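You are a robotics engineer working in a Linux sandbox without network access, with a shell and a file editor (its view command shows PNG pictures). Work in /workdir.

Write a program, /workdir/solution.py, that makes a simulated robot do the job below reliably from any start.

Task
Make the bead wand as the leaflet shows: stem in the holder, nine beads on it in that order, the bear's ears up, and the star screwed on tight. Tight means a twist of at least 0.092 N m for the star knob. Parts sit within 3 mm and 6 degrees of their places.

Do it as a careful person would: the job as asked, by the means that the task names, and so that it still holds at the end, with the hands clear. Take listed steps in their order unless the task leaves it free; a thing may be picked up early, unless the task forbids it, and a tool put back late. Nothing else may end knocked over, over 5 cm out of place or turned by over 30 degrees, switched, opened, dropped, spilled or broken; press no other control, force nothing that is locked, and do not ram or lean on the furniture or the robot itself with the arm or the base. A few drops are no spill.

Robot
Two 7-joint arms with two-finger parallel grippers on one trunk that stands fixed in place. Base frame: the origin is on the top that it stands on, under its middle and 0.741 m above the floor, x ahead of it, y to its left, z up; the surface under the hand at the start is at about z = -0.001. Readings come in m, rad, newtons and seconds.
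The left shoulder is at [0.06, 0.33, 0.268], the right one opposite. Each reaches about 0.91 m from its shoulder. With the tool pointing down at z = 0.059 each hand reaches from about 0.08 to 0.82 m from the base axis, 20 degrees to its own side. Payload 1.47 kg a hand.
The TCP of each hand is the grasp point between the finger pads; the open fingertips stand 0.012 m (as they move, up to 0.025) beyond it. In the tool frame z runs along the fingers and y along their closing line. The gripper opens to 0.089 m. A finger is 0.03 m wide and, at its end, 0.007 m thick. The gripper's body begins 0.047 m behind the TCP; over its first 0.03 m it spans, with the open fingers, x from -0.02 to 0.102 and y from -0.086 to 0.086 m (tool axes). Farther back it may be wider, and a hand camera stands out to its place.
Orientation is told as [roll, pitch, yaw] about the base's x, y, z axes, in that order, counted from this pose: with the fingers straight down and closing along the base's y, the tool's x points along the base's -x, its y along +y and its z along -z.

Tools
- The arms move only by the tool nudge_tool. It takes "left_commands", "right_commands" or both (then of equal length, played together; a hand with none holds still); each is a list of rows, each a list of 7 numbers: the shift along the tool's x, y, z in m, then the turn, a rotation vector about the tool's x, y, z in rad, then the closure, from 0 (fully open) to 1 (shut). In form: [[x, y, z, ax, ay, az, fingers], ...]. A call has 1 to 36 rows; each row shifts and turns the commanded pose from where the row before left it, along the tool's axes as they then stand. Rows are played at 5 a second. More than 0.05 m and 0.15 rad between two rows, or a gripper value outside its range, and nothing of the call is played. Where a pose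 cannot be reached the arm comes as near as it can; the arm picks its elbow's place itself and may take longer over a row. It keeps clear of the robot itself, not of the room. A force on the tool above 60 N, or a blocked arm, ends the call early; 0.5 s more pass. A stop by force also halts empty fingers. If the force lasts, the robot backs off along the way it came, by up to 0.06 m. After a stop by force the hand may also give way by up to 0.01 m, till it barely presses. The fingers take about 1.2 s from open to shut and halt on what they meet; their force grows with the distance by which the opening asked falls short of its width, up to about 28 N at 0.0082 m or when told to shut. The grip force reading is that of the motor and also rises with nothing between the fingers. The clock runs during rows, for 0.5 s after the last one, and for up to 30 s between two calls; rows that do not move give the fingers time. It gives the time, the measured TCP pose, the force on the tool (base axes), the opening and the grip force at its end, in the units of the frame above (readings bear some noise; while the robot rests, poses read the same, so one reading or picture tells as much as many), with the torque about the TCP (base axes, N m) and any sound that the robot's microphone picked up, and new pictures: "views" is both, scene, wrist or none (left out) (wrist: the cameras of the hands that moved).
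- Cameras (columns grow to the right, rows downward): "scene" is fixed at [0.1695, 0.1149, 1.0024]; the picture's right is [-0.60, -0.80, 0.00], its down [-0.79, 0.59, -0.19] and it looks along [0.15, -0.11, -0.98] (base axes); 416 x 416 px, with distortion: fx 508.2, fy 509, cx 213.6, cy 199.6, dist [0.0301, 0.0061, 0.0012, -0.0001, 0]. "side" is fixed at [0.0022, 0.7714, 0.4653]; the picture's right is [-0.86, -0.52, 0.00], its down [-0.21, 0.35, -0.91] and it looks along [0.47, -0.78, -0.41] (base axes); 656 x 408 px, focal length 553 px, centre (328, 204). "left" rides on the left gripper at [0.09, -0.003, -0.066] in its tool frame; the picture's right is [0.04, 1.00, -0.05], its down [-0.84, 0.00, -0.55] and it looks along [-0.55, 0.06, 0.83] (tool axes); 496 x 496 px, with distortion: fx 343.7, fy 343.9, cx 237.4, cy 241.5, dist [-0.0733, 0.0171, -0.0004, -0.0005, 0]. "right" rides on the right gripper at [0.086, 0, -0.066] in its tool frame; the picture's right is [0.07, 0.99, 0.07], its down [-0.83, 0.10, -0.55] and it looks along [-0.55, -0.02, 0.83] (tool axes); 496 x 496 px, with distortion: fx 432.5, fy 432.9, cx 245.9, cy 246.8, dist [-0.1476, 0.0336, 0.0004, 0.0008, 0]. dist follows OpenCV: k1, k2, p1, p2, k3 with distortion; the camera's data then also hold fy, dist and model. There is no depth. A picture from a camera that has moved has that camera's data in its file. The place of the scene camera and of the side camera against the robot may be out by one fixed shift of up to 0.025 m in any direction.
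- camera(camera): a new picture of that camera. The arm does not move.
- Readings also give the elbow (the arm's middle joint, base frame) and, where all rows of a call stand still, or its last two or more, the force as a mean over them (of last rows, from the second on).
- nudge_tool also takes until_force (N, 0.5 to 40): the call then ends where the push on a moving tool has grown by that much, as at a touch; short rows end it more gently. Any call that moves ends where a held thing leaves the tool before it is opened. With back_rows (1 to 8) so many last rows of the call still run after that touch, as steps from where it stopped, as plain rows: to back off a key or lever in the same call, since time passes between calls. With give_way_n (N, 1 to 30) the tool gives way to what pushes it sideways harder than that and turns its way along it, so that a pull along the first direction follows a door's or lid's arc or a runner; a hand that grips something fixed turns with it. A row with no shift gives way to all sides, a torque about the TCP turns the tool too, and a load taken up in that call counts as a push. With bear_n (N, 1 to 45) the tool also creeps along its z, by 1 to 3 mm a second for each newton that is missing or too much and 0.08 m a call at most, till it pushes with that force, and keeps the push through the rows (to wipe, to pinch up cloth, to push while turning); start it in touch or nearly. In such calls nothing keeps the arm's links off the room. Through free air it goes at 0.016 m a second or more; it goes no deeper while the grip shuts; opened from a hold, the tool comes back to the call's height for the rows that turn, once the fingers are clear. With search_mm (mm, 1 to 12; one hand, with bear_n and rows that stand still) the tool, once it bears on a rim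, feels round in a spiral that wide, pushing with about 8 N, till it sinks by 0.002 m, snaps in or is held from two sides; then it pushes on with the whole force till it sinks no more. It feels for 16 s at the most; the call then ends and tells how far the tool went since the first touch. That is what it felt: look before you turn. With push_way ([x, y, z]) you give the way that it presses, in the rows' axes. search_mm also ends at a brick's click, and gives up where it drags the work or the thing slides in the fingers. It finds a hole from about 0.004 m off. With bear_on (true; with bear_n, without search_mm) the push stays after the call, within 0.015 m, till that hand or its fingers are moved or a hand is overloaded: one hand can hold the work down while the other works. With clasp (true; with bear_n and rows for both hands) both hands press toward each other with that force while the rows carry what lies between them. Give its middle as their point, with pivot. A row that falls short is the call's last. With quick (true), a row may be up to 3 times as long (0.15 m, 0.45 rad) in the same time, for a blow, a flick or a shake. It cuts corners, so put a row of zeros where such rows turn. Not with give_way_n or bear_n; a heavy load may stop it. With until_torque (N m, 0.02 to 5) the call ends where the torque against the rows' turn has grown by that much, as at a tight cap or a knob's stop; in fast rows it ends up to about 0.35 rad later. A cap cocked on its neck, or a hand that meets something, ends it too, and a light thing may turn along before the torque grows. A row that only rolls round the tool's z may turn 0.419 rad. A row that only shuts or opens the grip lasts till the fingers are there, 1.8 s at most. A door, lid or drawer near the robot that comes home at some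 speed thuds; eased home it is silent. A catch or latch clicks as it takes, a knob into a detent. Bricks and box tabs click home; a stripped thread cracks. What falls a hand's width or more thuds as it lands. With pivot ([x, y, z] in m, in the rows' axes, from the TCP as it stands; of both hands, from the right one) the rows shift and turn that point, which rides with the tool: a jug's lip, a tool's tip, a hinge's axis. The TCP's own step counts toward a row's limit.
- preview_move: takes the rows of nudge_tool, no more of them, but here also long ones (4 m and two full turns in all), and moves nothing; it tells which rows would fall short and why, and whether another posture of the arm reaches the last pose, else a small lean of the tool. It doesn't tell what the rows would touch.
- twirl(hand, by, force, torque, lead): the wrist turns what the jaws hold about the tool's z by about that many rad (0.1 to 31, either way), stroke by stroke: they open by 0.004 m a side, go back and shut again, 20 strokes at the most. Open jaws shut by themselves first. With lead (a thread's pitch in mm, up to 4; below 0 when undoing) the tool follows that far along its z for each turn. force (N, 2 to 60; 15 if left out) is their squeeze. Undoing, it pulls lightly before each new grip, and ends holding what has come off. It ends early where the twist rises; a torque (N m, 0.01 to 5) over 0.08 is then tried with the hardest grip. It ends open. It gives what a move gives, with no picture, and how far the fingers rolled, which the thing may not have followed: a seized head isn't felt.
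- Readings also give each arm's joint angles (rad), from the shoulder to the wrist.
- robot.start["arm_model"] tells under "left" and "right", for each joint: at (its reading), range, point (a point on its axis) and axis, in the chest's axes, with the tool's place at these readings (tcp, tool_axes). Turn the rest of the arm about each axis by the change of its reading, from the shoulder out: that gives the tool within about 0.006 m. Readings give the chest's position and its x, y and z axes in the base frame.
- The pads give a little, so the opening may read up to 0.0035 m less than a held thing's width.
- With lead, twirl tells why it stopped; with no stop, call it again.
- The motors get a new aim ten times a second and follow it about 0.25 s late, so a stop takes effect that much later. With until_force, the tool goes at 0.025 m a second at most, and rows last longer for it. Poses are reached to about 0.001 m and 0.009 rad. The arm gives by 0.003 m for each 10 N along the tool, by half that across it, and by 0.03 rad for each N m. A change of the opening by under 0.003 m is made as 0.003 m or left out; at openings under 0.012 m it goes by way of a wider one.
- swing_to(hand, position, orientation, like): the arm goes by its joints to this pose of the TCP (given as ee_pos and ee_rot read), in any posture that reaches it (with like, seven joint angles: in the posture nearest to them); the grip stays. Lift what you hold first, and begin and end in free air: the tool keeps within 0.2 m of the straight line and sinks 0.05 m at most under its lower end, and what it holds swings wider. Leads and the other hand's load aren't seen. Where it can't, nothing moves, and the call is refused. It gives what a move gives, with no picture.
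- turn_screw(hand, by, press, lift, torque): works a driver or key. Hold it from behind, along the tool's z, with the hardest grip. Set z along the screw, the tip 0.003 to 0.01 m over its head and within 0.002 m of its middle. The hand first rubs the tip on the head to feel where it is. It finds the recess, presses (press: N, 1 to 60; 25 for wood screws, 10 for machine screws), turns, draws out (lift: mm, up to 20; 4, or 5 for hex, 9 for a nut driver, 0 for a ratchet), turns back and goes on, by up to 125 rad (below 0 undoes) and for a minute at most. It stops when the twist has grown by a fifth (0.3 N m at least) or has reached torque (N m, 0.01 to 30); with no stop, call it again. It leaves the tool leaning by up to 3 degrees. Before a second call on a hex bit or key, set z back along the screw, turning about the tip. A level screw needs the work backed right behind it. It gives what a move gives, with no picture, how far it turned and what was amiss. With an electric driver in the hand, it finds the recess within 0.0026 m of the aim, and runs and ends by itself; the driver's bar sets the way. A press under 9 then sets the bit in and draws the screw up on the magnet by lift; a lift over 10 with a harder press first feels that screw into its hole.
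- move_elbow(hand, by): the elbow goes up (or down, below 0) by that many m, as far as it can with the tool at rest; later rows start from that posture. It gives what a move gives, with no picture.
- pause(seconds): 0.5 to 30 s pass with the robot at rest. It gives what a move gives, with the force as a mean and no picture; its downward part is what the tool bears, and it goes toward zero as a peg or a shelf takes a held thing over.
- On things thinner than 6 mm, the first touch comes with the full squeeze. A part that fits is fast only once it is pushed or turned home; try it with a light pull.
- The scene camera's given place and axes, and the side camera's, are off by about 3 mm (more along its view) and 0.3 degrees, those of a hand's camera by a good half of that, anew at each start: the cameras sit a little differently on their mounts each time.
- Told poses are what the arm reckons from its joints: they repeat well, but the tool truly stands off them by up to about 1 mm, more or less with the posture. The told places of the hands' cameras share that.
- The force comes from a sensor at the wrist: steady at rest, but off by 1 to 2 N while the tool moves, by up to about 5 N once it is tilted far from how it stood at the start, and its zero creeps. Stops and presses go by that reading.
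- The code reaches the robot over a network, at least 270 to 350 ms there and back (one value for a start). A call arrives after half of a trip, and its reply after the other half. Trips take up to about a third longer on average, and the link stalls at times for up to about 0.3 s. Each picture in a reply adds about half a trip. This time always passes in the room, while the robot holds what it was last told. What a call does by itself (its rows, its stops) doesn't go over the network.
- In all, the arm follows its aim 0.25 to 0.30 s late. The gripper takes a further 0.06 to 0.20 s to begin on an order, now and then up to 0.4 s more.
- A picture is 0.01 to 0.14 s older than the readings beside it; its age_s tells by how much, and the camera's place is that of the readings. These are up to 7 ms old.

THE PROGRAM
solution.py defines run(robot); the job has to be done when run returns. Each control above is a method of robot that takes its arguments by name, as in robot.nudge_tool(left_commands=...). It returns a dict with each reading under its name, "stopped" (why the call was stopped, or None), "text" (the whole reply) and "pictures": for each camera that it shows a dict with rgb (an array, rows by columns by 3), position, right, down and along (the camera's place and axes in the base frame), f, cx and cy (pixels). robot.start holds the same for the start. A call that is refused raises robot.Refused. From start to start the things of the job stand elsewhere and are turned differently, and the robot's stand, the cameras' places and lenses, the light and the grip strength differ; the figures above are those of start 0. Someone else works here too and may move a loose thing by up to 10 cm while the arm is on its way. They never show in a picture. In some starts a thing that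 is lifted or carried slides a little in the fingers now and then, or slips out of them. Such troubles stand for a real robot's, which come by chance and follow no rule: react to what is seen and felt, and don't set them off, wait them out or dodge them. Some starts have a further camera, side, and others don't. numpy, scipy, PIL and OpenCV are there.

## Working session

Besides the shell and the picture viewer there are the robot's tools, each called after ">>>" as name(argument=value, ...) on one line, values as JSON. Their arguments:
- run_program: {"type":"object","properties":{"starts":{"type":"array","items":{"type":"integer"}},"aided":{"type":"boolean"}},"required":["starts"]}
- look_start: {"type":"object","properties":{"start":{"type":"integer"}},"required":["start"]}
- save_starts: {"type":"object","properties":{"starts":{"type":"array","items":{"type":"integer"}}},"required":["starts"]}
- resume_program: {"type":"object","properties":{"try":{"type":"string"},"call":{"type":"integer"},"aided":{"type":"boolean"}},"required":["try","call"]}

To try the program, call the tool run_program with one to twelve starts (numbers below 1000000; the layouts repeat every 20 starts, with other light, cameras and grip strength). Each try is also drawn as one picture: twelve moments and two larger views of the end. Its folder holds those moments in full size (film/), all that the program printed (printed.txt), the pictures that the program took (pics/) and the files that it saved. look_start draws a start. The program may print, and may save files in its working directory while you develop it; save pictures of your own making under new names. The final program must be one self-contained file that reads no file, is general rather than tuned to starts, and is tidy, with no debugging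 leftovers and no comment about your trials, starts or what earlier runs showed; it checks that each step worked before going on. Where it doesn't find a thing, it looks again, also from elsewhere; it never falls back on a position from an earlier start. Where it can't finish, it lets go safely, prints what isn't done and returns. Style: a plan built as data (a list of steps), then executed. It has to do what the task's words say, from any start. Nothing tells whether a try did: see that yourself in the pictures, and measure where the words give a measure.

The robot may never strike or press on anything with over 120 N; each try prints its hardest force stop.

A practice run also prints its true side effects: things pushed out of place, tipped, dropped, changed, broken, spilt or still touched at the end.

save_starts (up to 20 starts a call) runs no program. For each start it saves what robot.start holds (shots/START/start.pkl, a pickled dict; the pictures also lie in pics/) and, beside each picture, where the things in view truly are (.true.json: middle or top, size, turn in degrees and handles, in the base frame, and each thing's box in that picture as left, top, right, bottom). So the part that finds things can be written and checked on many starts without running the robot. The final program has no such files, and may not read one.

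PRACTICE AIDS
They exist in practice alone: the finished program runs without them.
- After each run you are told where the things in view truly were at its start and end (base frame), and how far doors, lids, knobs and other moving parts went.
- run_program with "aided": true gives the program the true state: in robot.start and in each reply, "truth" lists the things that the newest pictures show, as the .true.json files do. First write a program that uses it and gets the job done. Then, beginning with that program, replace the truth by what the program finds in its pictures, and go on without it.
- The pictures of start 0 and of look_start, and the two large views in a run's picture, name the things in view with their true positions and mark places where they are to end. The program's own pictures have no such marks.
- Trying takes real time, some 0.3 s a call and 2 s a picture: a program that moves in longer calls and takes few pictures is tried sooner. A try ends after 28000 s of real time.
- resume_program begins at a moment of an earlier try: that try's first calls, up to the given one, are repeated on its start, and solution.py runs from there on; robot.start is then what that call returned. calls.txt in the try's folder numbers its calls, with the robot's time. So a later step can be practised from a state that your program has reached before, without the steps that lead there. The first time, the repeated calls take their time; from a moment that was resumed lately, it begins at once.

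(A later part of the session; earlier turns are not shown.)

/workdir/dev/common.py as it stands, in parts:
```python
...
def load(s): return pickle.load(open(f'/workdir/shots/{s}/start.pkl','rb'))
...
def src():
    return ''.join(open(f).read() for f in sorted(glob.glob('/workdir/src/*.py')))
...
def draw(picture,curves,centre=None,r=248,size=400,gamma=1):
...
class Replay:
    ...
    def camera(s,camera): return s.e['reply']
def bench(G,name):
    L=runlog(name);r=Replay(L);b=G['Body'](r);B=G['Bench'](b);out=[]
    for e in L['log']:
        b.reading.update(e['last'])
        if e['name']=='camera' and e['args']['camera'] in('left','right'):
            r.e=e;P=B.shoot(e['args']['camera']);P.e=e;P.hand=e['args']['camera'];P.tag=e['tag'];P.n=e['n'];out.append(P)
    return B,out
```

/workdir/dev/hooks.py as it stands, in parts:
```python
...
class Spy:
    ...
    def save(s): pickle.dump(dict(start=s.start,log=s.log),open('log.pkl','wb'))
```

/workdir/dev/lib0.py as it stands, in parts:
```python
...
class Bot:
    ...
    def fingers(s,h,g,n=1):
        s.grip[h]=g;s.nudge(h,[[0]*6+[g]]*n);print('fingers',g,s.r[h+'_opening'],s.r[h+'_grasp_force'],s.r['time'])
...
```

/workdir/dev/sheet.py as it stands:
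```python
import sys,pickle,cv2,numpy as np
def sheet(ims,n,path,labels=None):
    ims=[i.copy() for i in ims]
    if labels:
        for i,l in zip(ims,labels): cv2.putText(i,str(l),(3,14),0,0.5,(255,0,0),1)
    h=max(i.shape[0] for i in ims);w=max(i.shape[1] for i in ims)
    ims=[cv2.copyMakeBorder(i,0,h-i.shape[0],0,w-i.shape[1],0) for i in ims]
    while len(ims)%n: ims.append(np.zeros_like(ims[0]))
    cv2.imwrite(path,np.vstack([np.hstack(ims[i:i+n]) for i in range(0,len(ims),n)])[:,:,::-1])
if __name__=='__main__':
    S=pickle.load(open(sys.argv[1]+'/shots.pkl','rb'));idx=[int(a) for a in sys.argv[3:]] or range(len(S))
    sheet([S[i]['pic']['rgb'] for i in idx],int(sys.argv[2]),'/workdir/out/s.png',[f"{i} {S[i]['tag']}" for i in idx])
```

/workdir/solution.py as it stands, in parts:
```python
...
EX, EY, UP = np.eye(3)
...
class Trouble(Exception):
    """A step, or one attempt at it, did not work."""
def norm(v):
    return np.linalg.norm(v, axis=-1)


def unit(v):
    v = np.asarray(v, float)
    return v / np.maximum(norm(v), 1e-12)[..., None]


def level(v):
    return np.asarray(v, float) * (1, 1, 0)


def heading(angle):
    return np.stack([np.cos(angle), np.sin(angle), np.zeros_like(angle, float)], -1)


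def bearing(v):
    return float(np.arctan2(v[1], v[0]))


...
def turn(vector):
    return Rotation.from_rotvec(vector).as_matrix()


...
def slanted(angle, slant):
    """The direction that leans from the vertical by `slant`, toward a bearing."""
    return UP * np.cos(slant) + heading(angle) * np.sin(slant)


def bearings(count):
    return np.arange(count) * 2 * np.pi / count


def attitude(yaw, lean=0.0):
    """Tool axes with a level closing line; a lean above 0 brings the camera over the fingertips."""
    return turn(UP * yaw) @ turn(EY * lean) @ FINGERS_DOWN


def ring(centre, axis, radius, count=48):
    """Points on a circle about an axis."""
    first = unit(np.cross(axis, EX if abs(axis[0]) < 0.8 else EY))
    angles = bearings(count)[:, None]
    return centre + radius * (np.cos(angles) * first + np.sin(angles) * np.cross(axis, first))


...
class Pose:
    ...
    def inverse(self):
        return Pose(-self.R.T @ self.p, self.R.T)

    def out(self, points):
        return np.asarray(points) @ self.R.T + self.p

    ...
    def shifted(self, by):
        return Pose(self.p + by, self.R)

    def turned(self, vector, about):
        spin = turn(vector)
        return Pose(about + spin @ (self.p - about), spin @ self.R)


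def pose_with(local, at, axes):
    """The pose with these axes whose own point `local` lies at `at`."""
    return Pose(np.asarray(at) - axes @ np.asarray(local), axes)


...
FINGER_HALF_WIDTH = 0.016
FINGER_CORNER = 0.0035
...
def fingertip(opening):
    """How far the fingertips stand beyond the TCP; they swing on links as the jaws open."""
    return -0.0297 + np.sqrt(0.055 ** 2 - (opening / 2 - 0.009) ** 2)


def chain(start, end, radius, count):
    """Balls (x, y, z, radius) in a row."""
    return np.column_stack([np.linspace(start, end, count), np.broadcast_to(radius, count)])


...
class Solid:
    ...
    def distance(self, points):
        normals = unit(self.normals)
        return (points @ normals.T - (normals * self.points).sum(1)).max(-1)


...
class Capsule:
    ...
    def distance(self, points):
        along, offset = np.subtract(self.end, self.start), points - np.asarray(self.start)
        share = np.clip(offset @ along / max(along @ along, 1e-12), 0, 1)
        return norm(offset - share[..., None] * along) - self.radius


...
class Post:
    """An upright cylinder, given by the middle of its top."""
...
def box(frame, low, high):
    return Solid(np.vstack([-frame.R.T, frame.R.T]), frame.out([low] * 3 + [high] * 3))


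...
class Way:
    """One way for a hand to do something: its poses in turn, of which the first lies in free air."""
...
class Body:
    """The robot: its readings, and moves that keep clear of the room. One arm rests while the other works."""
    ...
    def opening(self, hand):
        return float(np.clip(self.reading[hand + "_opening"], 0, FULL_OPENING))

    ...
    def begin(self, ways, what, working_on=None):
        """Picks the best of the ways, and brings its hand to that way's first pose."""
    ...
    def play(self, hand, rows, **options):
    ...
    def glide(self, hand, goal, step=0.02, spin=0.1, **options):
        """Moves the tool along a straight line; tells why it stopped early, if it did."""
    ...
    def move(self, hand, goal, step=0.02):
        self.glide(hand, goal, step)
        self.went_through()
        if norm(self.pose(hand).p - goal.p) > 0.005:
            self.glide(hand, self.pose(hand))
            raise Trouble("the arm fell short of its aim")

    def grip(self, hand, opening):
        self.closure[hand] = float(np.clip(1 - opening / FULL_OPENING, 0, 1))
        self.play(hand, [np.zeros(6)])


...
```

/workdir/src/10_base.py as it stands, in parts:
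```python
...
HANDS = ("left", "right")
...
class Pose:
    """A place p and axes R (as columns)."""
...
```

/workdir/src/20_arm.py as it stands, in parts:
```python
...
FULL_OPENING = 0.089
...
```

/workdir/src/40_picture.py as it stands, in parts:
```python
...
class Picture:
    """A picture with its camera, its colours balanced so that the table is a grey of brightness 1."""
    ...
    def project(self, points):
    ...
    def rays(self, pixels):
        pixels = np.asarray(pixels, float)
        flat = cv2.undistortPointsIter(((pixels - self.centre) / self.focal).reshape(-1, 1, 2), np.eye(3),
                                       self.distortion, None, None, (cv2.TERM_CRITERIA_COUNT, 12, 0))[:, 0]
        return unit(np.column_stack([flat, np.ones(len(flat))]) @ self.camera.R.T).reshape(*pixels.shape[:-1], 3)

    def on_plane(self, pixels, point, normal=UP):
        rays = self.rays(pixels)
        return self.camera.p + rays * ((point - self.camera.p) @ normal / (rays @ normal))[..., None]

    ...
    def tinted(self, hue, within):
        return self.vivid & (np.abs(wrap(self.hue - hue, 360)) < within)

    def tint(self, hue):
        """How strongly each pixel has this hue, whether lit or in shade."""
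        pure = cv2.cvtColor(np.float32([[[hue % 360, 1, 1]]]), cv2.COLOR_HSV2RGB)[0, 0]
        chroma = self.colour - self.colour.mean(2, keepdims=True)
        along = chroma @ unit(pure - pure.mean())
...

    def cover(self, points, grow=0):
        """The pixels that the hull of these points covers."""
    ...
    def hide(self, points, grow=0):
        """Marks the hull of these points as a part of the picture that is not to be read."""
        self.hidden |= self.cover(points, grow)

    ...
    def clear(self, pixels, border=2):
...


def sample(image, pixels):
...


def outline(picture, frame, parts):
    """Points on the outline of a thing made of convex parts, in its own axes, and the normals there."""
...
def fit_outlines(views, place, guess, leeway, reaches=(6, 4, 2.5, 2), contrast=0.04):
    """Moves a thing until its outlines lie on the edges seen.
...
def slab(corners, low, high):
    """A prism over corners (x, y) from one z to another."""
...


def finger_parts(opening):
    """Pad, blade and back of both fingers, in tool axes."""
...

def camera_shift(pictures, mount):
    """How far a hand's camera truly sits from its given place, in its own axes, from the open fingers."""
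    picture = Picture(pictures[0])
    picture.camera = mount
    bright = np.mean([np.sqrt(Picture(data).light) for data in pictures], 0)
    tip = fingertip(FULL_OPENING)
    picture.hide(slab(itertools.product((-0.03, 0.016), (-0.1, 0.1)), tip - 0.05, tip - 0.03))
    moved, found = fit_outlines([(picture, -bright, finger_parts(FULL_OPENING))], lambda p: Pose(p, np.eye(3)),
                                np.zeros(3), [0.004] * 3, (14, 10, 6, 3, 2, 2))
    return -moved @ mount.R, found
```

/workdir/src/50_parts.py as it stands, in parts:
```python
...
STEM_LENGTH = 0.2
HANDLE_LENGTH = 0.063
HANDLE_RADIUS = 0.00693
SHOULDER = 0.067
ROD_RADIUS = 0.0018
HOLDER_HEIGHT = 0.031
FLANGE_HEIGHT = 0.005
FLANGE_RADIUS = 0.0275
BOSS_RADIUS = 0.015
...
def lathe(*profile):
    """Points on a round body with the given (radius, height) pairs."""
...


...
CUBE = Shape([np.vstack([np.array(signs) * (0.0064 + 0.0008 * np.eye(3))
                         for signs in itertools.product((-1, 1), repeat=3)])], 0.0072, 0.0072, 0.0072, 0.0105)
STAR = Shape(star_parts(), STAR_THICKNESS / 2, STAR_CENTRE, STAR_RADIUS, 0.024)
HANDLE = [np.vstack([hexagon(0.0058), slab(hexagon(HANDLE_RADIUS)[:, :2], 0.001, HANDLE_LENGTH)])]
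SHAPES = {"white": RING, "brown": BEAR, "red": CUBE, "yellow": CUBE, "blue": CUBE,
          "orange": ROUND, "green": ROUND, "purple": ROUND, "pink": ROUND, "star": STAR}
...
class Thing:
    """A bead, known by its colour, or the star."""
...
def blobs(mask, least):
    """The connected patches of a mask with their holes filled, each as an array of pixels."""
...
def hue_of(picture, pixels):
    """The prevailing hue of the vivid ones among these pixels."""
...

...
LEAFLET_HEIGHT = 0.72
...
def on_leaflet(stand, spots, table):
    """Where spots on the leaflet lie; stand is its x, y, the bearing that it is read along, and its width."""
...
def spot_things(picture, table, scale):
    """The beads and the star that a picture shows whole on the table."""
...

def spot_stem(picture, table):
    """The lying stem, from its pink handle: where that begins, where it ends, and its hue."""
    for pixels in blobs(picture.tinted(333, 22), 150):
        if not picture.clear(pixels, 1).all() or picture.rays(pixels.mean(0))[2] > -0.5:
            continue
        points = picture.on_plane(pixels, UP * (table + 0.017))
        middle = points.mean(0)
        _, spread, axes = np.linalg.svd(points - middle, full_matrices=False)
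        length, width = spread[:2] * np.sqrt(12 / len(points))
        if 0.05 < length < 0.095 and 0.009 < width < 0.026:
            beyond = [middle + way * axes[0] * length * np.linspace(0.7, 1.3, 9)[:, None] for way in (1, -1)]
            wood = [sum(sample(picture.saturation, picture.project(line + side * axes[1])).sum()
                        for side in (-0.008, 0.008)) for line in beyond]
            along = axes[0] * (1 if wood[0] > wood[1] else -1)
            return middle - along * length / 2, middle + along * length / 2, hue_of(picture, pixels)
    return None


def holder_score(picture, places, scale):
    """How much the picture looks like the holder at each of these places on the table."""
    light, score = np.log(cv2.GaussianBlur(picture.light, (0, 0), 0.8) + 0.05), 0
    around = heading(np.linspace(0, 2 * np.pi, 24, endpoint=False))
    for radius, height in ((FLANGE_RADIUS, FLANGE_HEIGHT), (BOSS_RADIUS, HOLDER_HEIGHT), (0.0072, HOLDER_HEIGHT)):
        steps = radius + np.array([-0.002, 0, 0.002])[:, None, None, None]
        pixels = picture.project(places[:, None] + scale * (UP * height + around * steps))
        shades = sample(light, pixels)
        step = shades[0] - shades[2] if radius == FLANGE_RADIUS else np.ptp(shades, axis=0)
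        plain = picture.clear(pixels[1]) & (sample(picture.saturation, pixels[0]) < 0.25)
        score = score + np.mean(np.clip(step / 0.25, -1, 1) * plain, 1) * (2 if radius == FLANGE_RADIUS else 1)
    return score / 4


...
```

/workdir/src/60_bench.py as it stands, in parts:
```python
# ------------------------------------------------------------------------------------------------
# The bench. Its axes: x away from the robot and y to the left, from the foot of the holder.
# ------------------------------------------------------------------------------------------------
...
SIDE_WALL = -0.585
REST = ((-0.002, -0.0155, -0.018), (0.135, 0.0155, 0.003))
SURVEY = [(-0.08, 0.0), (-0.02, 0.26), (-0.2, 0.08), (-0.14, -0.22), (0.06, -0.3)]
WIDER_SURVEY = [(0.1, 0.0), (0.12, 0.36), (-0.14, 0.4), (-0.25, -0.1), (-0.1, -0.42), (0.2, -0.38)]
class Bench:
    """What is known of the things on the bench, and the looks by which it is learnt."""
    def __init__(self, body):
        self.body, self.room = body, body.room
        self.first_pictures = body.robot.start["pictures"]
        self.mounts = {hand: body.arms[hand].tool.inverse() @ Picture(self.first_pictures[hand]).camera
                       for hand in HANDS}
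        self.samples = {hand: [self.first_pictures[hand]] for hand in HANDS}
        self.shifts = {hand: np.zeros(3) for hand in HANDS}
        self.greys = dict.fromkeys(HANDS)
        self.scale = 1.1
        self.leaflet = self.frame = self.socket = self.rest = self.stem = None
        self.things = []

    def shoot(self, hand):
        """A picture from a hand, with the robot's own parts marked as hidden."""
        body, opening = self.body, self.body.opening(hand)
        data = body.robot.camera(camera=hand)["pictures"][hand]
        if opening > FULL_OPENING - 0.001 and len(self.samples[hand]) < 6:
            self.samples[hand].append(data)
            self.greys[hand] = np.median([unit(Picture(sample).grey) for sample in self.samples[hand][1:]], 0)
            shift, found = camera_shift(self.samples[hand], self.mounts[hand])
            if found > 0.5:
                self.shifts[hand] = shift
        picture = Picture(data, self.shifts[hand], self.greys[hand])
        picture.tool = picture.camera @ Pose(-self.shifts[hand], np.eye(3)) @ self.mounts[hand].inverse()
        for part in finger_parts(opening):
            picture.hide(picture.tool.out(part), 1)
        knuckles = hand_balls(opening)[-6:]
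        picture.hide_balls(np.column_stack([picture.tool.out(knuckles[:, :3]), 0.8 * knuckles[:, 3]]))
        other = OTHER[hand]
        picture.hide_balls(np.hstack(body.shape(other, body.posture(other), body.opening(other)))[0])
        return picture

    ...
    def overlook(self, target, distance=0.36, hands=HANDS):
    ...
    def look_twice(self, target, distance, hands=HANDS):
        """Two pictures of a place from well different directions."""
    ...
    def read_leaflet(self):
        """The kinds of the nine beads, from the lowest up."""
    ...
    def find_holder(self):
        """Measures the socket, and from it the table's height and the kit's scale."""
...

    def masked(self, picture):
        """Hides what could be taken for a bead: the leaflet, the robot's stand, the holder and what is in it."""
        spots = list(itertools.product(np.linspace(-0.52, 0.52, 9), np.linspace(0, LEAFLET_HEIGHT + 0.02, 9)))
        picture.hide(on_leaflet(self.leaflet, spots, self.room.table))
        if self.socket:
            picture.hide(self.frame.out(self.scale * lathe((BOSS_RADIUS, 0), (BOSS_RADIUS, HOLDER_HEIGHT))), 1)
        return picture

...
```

View /workdir/out/s.png

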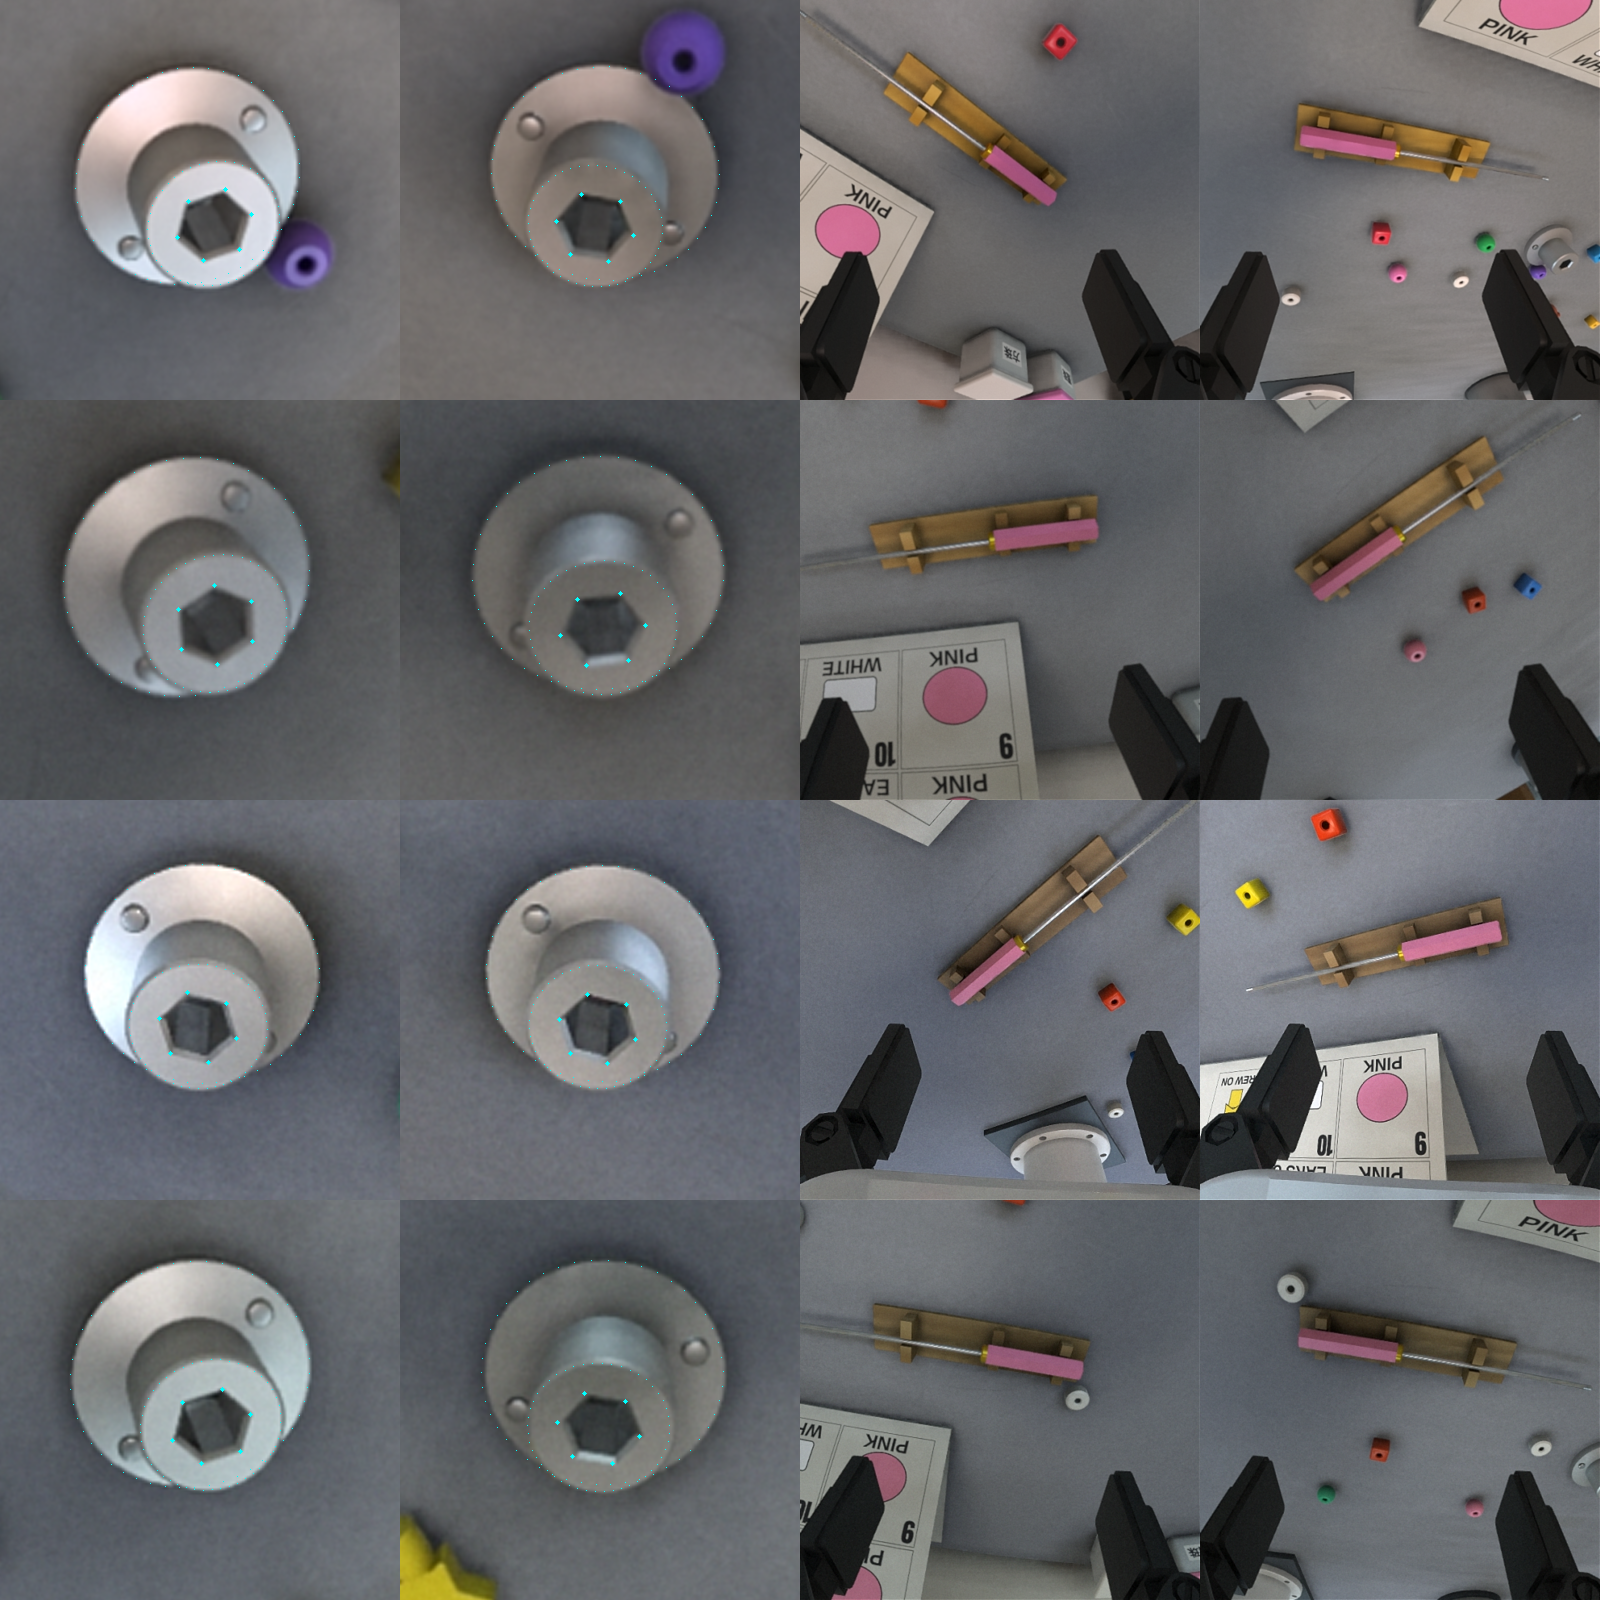

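```bash
cd /workdir/dev && cat > t4.py <<'EOF'
from common import *
exec(src())
ims=[]
for s in (0,1,2,6):
    B,Ps=bench(globals(),f'007_start{s}')
    for h in HANDS:
        print(s,h,[ (np.round(a*1e3,1).tolist(),round(float(f),2)) for a,f in [camera_shift(B.samples[h][:k],B.mounts[h]) for k in range(1,len(B.samples[h])+1)]])
        if s in(0,2):
            sh,f=camera_shift(B.samples[h],B.mounts[h]);P=Picture(B.samples[h][0]);P.camera=B.mounts[h]@Pose(sh,np.eye(3));P.rgb=np.mean([d['rgb'] for d in B.samples[h]],0)
            ims.append(draw(P,[P.project(outline(P,Pose(np.zeros(3),np.eye(3)),finger_parts(FULL_OPENING))[0])],size=600,gamma=.6))
sheet(ims,2,'/workdir/out/s.png')
EOF
python t4.py
```

```text
0 left [([-0.2, -0.1, 0.2], 0.89), ([-0.2, -0.1, 0.2], 0.92), ([-0.2, -0.1, 0.2], 0.93), ([-0.2, -0.1, 0.2], 0.93), ([-0.2, -0.1, 0.2], 0.93), ([-0.2, -0.1, 0.2], 0.92)]
0 right [([1.0, 0.3, 2.3], 0.95)]
1 left [([-0.5, 0.9, 2.6], 0.9), ([-0.5, 0.9, 2.6], 0.9), ([-0.5, 0.9, 2.6], 0.89), ([-0.5, 0.9, 2.6], 0.89), ([-0.5, 0.9, 2.6], 0.89), ([-0.5, 0.9, 2.6], 0.9)]
1 right [([0.7, -0.1, 2.0], 0.92), ([0.7, -0.1, 2.0], 0.92), ([0.7, -0.1, 2.0], 0.93), ([0.7, -0.1, 2.0], 0.94)]
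2 left [([-0.5, 0.2, -4.6], 0.93), ([-0.5, 0.3, -4.6], 0.93), ([-0.5, 0.3, -4.6], 0.93), ([-0.5, 0.3, -4.6], 0.93), ([-0.5, 0.3, -4.6], 0.93), ([-0.5, 0.3, -4.6], 0.93)]
2 right [([0.9, 1.3, 0.5], 0.92), ([0.9, 1.3, 0.5], 0.93), ([0.9, 1.3, 0.5], 0.93)]
6 left [([1.6, -1.1, -2.1], 0.91), ([1.6, -1.1, -2.1], 0.9), ([1.6, -1.1, -2.1], 0.91), ([1.6, -1.1, -2.1], 0.9), ([1.6, -1.1, -2.1], 0.91), ([1.6, -1.1, -2.1], 0.9)]
6 right [([0.2, -0.7, 0.2], 0.9), ([0.2, -0.7, 0.2], 0.93), ([0.2, -0.7, 0.2], 0.93)]
```

View /workdir/out/s.png

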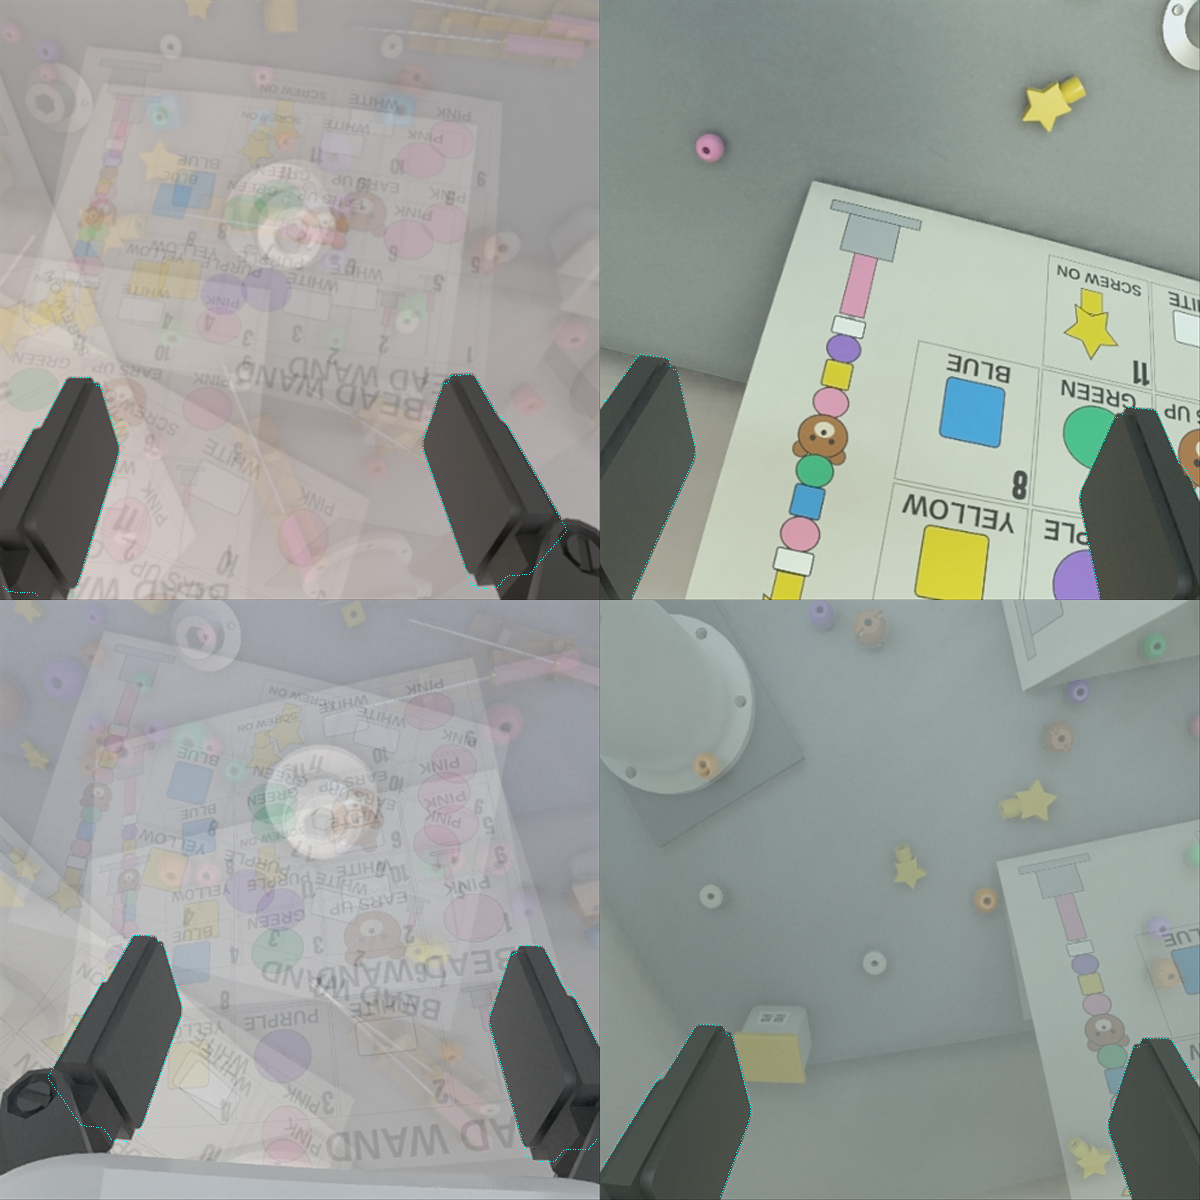

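```bash
cd /workdir && python - <<'EOF'
p='src/40_picture.py';s=open(p).read()
a=s.index('def camera_shift')
s=s[:a]+'''def camera_shift(data, mount):
    """How far a hand's camera truly sits from its given place, in its own axes, from the open fingers."""
    picture = Picture(data)
    picture.camera = mount
    tip = fingertip(FULL_OPENING)
    picture.hide(slab(itertools.product((-0.03, 0.016), (-0.1, 0.1)), tip - 0.05, tip - 0.03))
    moved, found = fit_outlines([(picture, -np.sqrt(picture.light), finger_parts(FULL_OPENING))],
                                lambda p: Pose(p, np.eye(3)), np.zeros(3), [0.004] * 3, (14, 10, 6, 3, 2, 2))
    return found, -moved @ mount.R


'''
open(p,'w').write(s)

p='src/50_parts.py';s=open(p).read()
s=s.replace("HOLDER_HEIGHT = 0.031\n","HOLDER_HEIGHT = 0.0315\nSOCKET_DEPTH = 0.025\n")
s=s.replace("SHAPES = {",'''COLLAR = [lathe((0.0053, HANDLE_LENGTH), (0.0053, SHOULDER))]
REST_HEIGHT = 0.0163
REST = [((-0.015, -0.03, 0.0), (0.015, -0.012, 0.134)), ((-0.015, -0.03, 0.011), (0.015, -0.002, 0.019)),
        ((-0.015, -0.03, 0.053), (0.015, -0.002, 0.061)), ((-0.015, -0.03, 0.111), (0.015, 0.003, 0.12))]
SHAPES = {''')
a=s.index('def spot_stem');b=s.index('def holder_score')
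s=s[:a]+'''def lying(place, angle, pitch=0.0):
    """The frame of a thing whose z points along a bearing, with its x level and its y up."""
    along, across = slanted(angle, np.pi / 2 - pitch), heading(angle + np.pi / 2)
    return Pose(np.asarray(place), np.column_stack([across, np.cross(along, across), along]))


def spot_stem(picture, table):
    """The frame of the lying stem and the hue of its pink handle, or None."""
    for pixels in blobs(picture.tinted(336, 24), 150):
        if not picture.clear(pixels, 1).all() or picture.rays(pixels.mean(0))[2] > -0.5:
            continue
        points = picture.on_plane(pixels, UP * (table + REST_HEIGHT))
        middle = points.mean(0)
        _, spread, axes = np.linalg.svd(points - middle, full_matrices=False)
        length, width = spread[:2] * np.sqrt(12 / len(points))
        if 0.05 < length < 0.095 and 0.009 < width < 0.026:
            collar_and_rest = [(length / 2 + 0.003, 0)] * 4 + list(
                itertools.product(length * np.linspace(0.7, 1.3, 6), (-0.008, 0.008)))
            colour = [sample(picture.saturation * picture.tinted(35, 30),
                             picture.project(middle + way * np.array(collar_and_rest) @ axes[:2])).sum()
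                      for way in (1, -1)]
            along = axes[0] * (1 if colour[0] > colour[1] else -1)
            return lying(middle - along * length / 2, bearing(along)), hue_of(picture, pixels)
    return None


def fit_stem(pictures, stem, hue, scale):
    """The frame of the lying stem, the scale, and the share of edges found."""
    def place(values):
        frame = lying(values[:3], *values[3:5])
        return Pose(frame.p, frame.R * values[5])

    values, found = fit_outlines([(picture, picture.tint(hue), HANDLE) for picture in pictures], place,
                                 [*stem.p, bearing(stem.R[:, 2]), 0, scale], [0.02] * 3 + [0.3, 0.03, 0.05],
                                 (14, 10, 6, 3, 2))
    return lying(values[:3], *values[3:5]), values[5], found


def slid(hold, about, scale):
    """For fitting a held thing: its frame after a slide along the tool's x and z and a turn between the pads."""
    def place(values):
        frame = hold.turned(EY * values[2], hold.out(about)).shifted((values[0], values[3], values[1]))
        return Pose(frame.p, frame.R * scale)
    return place


def fit_thing(picture, thing, scale):
    """A bead or the star on the table, fitted to its outline, and the share of edges found."""
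    image, shape = shade(picture, thing), thing.shape
    axes = lying(0, 0.0, -0.05).R if shape is STAR else np.eye(3)

    def place(values):
        return Pose(np.r_[values[:2], thing.place[2]], turn(UP * values[2]) @ axes * values[3])

    trials = []
    for angle in {CUBE: bearings(12)[:3], STAR: bearings(15)}.get(shape, [0.0]):
        middle = thing.place + heading(angle) * 0.0045 * (shape is STAR)
        trials.append(fit_outlines([(picture, image, shape.parts)], place, [*middle[:2], angle, scale],
                                   [0.01, 0.01, 2, 0.03]))
    values, found = max(trials, key=lambda trial: trial[1])
    return Thing(thing.kind, place(values).p, thing.hue, turn(UP * values[2]) @ axes), found


def shade(picture, thing):
    """An image in which the thing stands out light."""
    return np.log(picture.light + 0.3) if thing.kind == "white" else picture.tint(thing.hue)


'''+s[b:]
open(p,'w').write(s)

p='src/60_bench.py';s=open(p).read()
s=s.replace("REST = ((-0.002, -0.0155, -0.018), (0.135, 0.0155, 0.003))\n","")
s=s.replace('''        self.samples = {hand: [self.first_pictures[hand]] for hand in HANDS}
        self.shifts = {hand: np.zeros(3) for hand in HANDS}
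        self.greys = dict.fromkeys(HANDS)
''','''        self.shifts = {hand: camera_shift(self.first_pictures[hand], self.mounts[hand]) for hand in HANDS}
        self.greys = {hand: [] for hand in HANDS}
''')
a=s.index("        if opening > FULL_OPENING - 0.001");b=s.index("        for part in finger_parts")
s=s[:a]+'''        if opening > FULL_OPENING - 0.001:
            self.greys[hand].append(unit(Picture(data).grey))
            if self.shifts[hand][0] < 0.8:
                self.shifts[hand] = camera_shift(data, self.mounts[hand])
        shift = self.shifts[hand][1]
        picture = Picture(data, shift, np.median(self.greys[hand], 0) if self.greys[hand] else None)
        picture.tool = picture.camera @ Pose(-shift, np.eye(3)) @ self.mounts[hand].inverse()
'''+s[b:]
s=s.replace("        self.leaflet = self.frame = self.socket = self.rest = self.stem = None\n","        self.leaflet = self.frame = self.socket = self.rest = self.stem = self.tip = None\n")
a=s.index("    def masked")
s=s[:a]+'''    def find_stem(self):
        """The frame of the lying stem, and the hue of its handle."""
        for spot in [(0.07, 0.2), *SURVEY, *WIDER_SURVEY]:
            try:
                seen = spot_stem(self.masked(self.overlook(self.frame.out((*spot, 0)))), self.room.table)
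                if seen:
                    pictures = self.look_twice(seen[0].out(UP * 0.04), 0.2)
                    seen = spot_stem(pictures[1], self.room.table) or seen
                    self.stem, scale, found = fit_stem(pictures, *seen, self.scale)
                    if found > 0.6:
                        self.place_rest(scale)
                        return self.stem, seen[1]
            except Trouble:
                continue
        raise Trouble("the stem isn't to be seen")

    def place_rest(self, scale):
        if self.stem.p[2] - self.room.table > 0.75 * REST_HEIGHT * self.scale and not self.rest:
            self.rest, self.scale = self.stem, (self.scale + scale) / 2
            for index, corners in enumerate(REST):
                self.room.small["rest", index] = box(self.rest, *np.multiply(corners, self.scale))

    def masked(self, picture):
        """Hides what could be taken for a bead: the leaflet, the holder, the stem and its rest."""
        spots = list(itertools.product(np.linspace(-0.52, 0.52, 9), np.linspace(0, LEAFLET_HEIGHT + 0.02, 9)))
        picture.hide(on_leaflet(self.leaflet, spots, self.room.table))
        if self.socket:
            top = HOLDER_HEIGHT if self.tip is None else STEM_LENGTH
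            picture.hide(self.frame.out(self.scale * lathe((BOSS_RADIUS, 0), (BOSS_RADIUS, top / 2),
                                                           (BOSS_RADIUS, top))), 1)
        if self.stem:
            picture.hide(self.stem.out(self.scale * HANDLE[0]), 2)
        for corners in REST if self.rest else ():
            part = self.scale * np.array(list(itertools.product(*zip(*corners))))
            part[:, 1] = np.maximum(part[:, 1], -REST_HEIGHT * self.scale)
            picture.vivid &= ~(picture.cover(self.rest.out(part), 2).astype(bool) & picture.tinted(30, 28))
        return picture

    def take_in(self, picture):
        """Brings the list of things up to date from a picture, and gives those that it shows."""
        seen = [thing for thing in spot_things(self.masked(picture), self.room.table, self.scale)
                if thing.place[0] > -0.02 and norm(thing.place - self.frame.p) < 0.56
                and min(body.distance(thing.place) for body in self.room.things(self.room.small)) > 0]
        for thing in self.things:
            rim = ring(thing.place, UP, 1.3 * thing.shape.reach * self.scale, 8)
            in_view = picture.clear(picture.project(rim)).all() and unit(picture.camera.p - thing.place)[2] > 0.75
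            if in_view or any(norm(thing.place - other.place) < 0.012 for other in seen):
                self.room.small.pop(thing)
        for thing in seen:
            self.add(thing)
        return seen

    @property
    def things(self):
        return [thing for thing in self.room.small if isinstance(thing, Thing)]

    def add(self, thing):
        self.room.small[thing] = Post(thing.place + UP * (thing.place[2] - self.room.table),
                                      thing.shape.reach * self.scale)
        return thing

    def survey(self, spots=SURVEY):
        for spot in spots:
            try:
                self.take_in(self.overlook(self.frame.out((*spot, 0))))
            except Trouble:
                continue

    def nearest(self, things, kind, place):
        return min((thing for thing in things if thing.kind == kind), key=lambda thing: norm(thing.place - place),
                   default=None)

    def measure(self, picture, kind, near):
        """The thing of this kind that the picture shows nearest to a place, fitted closely, or None."""
        rough = self.nearest(self.take_in(picture), kind, near)
        if rough is None:
            return None
        thing, found = fit_thing(picture, rough, self.scale)
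        del self.room.small[rough]
        return self.add(thing) if found > 0.45 else None

    def find(self, kind):
        """Looks for a thing of this kind: where one was last seen, round there, then all over the bench."""
        places = [self.frame.out((*spot, 0)) for spot in (*SURVEY, *WIDER_SURVEY)]
        for _ in range(30):
            known = self.nearest(self.things, kind, self.frame.p)
            try:
                if known:
                    del self.room.small[known]
                    places.insert(0, known.place)
                    thing = self.measure(self.overlook(known.place, 0.22), kind, known.place)
                    if thing:
                        return thing
                elif places:
                    self.take_in(self.overlook(places.pop(0)))
            except Trouble:
                continue
        raise Trouble(f"no {kind} part is to be seen")


'''
s=s.replace("        self.things = []\n","")
open(p,'w').write(s)
EOF
cat > src/70_job.py <<'EOF'
# ------------------------------------------------------------------------------------------------
# The work
# ------------------------------------------------------------------------------------------------

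BEAD_LEAN = 0.8


def pinch(centre, axes, floor, width):
    """The pose with these axes in which the pads hold a point, with the fingers' lowest corner at `floor`."""
    rise, depth = axes[2, 0] + 1e-9, centre[2] - floor
    x = -np.sign(rise) * max(0.0, FINGER_HALF_WIDTH - (depth + 0.0015) / (2 * abs(rise)))
    corner_x, corner_z = -np.sign(rise) * (FINGER_HALF_WIDTH - FINGER_CORNER), fingertip(width) - FINGER_CORNER
    z = corner_z - (FINGER_CORNER - depth - rise * (corner_x - x)) / axes[2, 2]
    return pose_with((x, 0, z), centre, axes)


class Job:
    def __init__(self, robot):
        self.body = Body(robot)
        self.bench = Bench(self.body)
        self.room = self.body.room

    def feel(self, hand, goal, force=2.5, step=0.0015):
        """Moves gently toward a pose; tells whether the hand met something on the way."""
        return bool(self.body.glide(hand, goal, step, until_force=force))

    def take_stem(self):
        body, bench = self.body, self.bench
        stem, hue = bench.find_stem()
        scale = bench.scale
        ways = []
        for hand, lean in itertools.product(HANDS, (-0.44, -0.36, -0.28)):
            axes = attitude(bearing(stem.R[:, 2]) + np.pi, lean)
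            corner = (FINGER_HALF_WIDTH - FINGER_CORNER, 0, fingertip(0.014) - FINGER_CORNER)
            at = stem.out(UP * 0.043 * scale)
            at[2] = max(at[2] - 0.005, self.room.table + FINGER_CORNER + 0.001)
            grasp = pose_with(corner, at, axes)
            ways.append(Way(hand, [grasp.shifted(UP * 0.05), grasp], 0.03, 3 * (lean + 0.44)))
        way = body.begin(ways, "the stem", [("rest", index) for index in range(len(REST))])
        hand, grasp = way.hand, way.poses[1]
        bench.shoot(hand)
        body.move(hand, grasp.shifted(UP * 0.02))
        self.feel(hand, grasp, 4, 0.003)
        body.grip(hand, 0)
        hold = body.pose(hand).inverse() @ stem
        body.load[hand] = chain(hold.p, hold.out(UP * STEM_LENGTH * scale), 0.006, 20)
        body.move(hand, grasp.shifted(UP * 0.08))
        bench.stem = None
        return hand, hold, hue

    def stem_in_hand(self, hand, hold, hue):
        body, scale = self.body, self.bench.scale
        picture = self.bench.shoot(hand)
        along = unit(hold.R[:, 2] * (1, 0, 1))
        on_flats = body.opening(hand) < 1.85 * HANDLE_RADIUS * scale
        hold = Pose(hold.p * (1, 0, 1), np.column_stack([EY, np.cross(along, EY), along]) @ turn(UP * on_flats * np.pi / 6))
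        place = slid(hold, UP * 0.04, scale)
        values, found = fit_outlines([(picture, picture.tint(hue), HANDLE), (picture, picture.tint(42), COLLAR)],
                                     lambda values: picture.tool @ place(values), np.zeros(4),
                                     [0.004, 0.004, 0.1, 0.001], (12, 8, 4, 2))
        print('stem in hand', values, found, on_flats)
        return slid(hold, UP * 0.04, 1)(values)

    def seat_stem(self):
        body, bench = self.body, self.bench
        hand, hold, hue = self.take_stem()
        hold = self.stem_in_hand(hand, hold, hue)
        ways = []
        for angle in bearings(6):
            mouth = bench.socket @ Pose(np.zeros(3), turn(UP * angle))
            pose = mouth @ hold.inverse()
            ways.append(Way(hand, [pose.shifted(UP * 0.03), pose.shifted(-UP * 0.012)], 0.014, note=mouth))
        mouth = body.begin(ways, "the holder", ["holder"]).note
        hold = self.stem_in_hand(hand, hold, hue)
        pose = mouth @ hold.inverse()
        body.move(hand, pose.shifted(UP * 0.006))
        bench.shoot(hand)
        if self.feel(hand, pose.shifted(-UP * 0.014), 4) and body.pose(hand).p[2] > pose.p[2] - 0.007:
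            body.play(hand, [np.zeros(6)] * 2, bear_n=6, search_mm=4, push_way=(-UP @ pose.R).tolist())
        print('depth', body.pose(hand).p - pose.p)
        body.grip(hand, 0.026)
        body.load[hand] = np.zeros((0, 4))
        body.move(hand, body.aim[hand].shifted(UP * 0.008))
        body.grip(hand, 0)
        before = body.pose(hand)
        self.feel(hand, body.aim[hand].shifted(-UP * 0.01), 8)
        print('pushed', body.pose(hand).p - before.p)
        body.grip(hand, 0.04)
        body.move(hand, body.aim[hand].shifted(-0.07 * pose.R[:, 2]))
        bench.shoot(hand)
        bench.tip = bench.socket.p + UP * (STEM_LENGTH - SOCKET_DEPTH) * bench.scale
        self.room.small["wand"] = Post(bench.tip, 0.012)

    def grasps(self, thing):
        shape, scale = thing.shape, self.bench.scale
        width = 2 * shape.half_width * scale
        yaws = bearing(thing.axes[:, 0]) + bearings(4) if shape is CUBE else bearings(16)
        for hand, yaw, lean in itertools.product(HANDS, yaws, (0.8, 0.9, 1.0, 0.65, 0.45, 0.2)):
            grasp = pinch(thing.place, attitude(yaw, lean), self.room.table + 0.001, width)
            yield Way(hand, [grasp.shifted(UP * 0.05), grasp], width + 0.012, 8 * abs(lean - BEAD_LEAN))

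    def take(self, kind):
        body, bench = self.body, self.bench
        thing = bench.find(kind)
        way = body.begin(list(self.grasps(thing)), f"the {kind} part", [thing])
        hand = way.hand
        seen = bench.measure(bench.shoot(hand), kind, thing.place)
        print('relook', kind, way.hand, way.cost, thing.place, seen and seen.place - thing.place)
        grasp = way.poses[1].shifted(seen.place - thing.place)
        body.move(hand, grasp.shifted(UP * 0.008))
        self.feel(hand, grasp)
        body.grip(hand, 0)
        hold = body.pose(hand).inverse() @ Pose(seen.place, seen.axes)
        body.load[hand] = np.array([[*hold.p, seen.shape.reach * bench.scale]])
        del self.room.small[seen]
        body.move(hand, grasp.shifted(UP * 0.06))
        bench.shoot(hand)
        print('held', body.opening(hand), hold.p)
        return hand, seen, hold


EOF
cat > dev/ex6.py <<'EOF'
def show(robot,b,h,names,tag):
    print(tag,b.pose(h).p,'open',b.opening(h),'F',b.reading[h+'_ft_force'],b.reading[h+'_wrist_torque'],[(t['name'][:6],t['centre'],t['tilt']) for t in robot.truth if any(n in t['name'] for n in names)])
def run(robot):
    robot=Spy(robot)
    try:
        J=Job(robot);b=J.body;B=J.bench
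        robot.tag='leaf';order=B.read_leaflet()
        robot.tag='holder';B.find_holder();print(B.socket.p,B.scale,b.room.table)
        robot.tag='survey';B.survey(SURVEY[:2])
        robot.tag='stem';J.seat_stem();show(robot,b,'left',['stem'],'seated')
        robot.tag='survey';B.survey(SURVEY[2:])
        level_=B.tip[2]-(STEM_LENGTH-SHOULDER)*B.scale
        for kind in order[:3]:
            robot.tag='take';h,t,hold=J.take(kind)
            ways=[]
            for yaw in bearings(16):
                P=Pose(B.tip+UP*t.shape.foot*B.scale,turn(UP*yaw))@hold.inverse()
                ways.append(Way(h,[P.shifted(UP*.04),P],b.opening(h)))
            w=b.begin(ways,'rod',['wand']);P=w.poses[1];fw=unit(level(P.R[:,0]))
            robot.tag='peek'
            for off in (-fw*.06+UP*0,-fw*.03+UP*.01,UP*.01):
                b.move(h,P.shifted(off));B.shoot(h)
            show(robot,b,h,['stem',kind],'over')
            robot.tag='thread'
            J.feel(h,P.shifted(-UP*.02),2);B.shoot(h);show(robot,b,h,['stem',kind],'on');print(b.pose(h).p-P.p)
            if b.pose(h).p[2]>P.p[2]-.01:
                b.play(h,[np.zeros(6)]*2,bear_n=3,search_mm=4,push_way=(-UP@P.R).tolist());B.shoot(h);show(robot,b,h,['stem',kind],'searched')
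            J.feel(h,P.shifted(-UP*min(.09,B.tip[2]-level_-.006)),3,.005);B.shoot(h);show(robot,b,h,['stem',kind],'low')
            b.grip(h,.04);b.load[h]=np.zeros((0,4));b.move(h,P.shifted(UP*.03));B.shoot(h);show(robot,b,h,['stem',kind],'off')
            level_+=2*t.shape.foot*B.scale
    except Trouble as e: print('TROUBLE',e)
    finally: robot.save()
EOF
cat src/*.py dev/hooks.py dev/ex6.py > solution.py; python -c "import solution"
```

```text
(no output)
```

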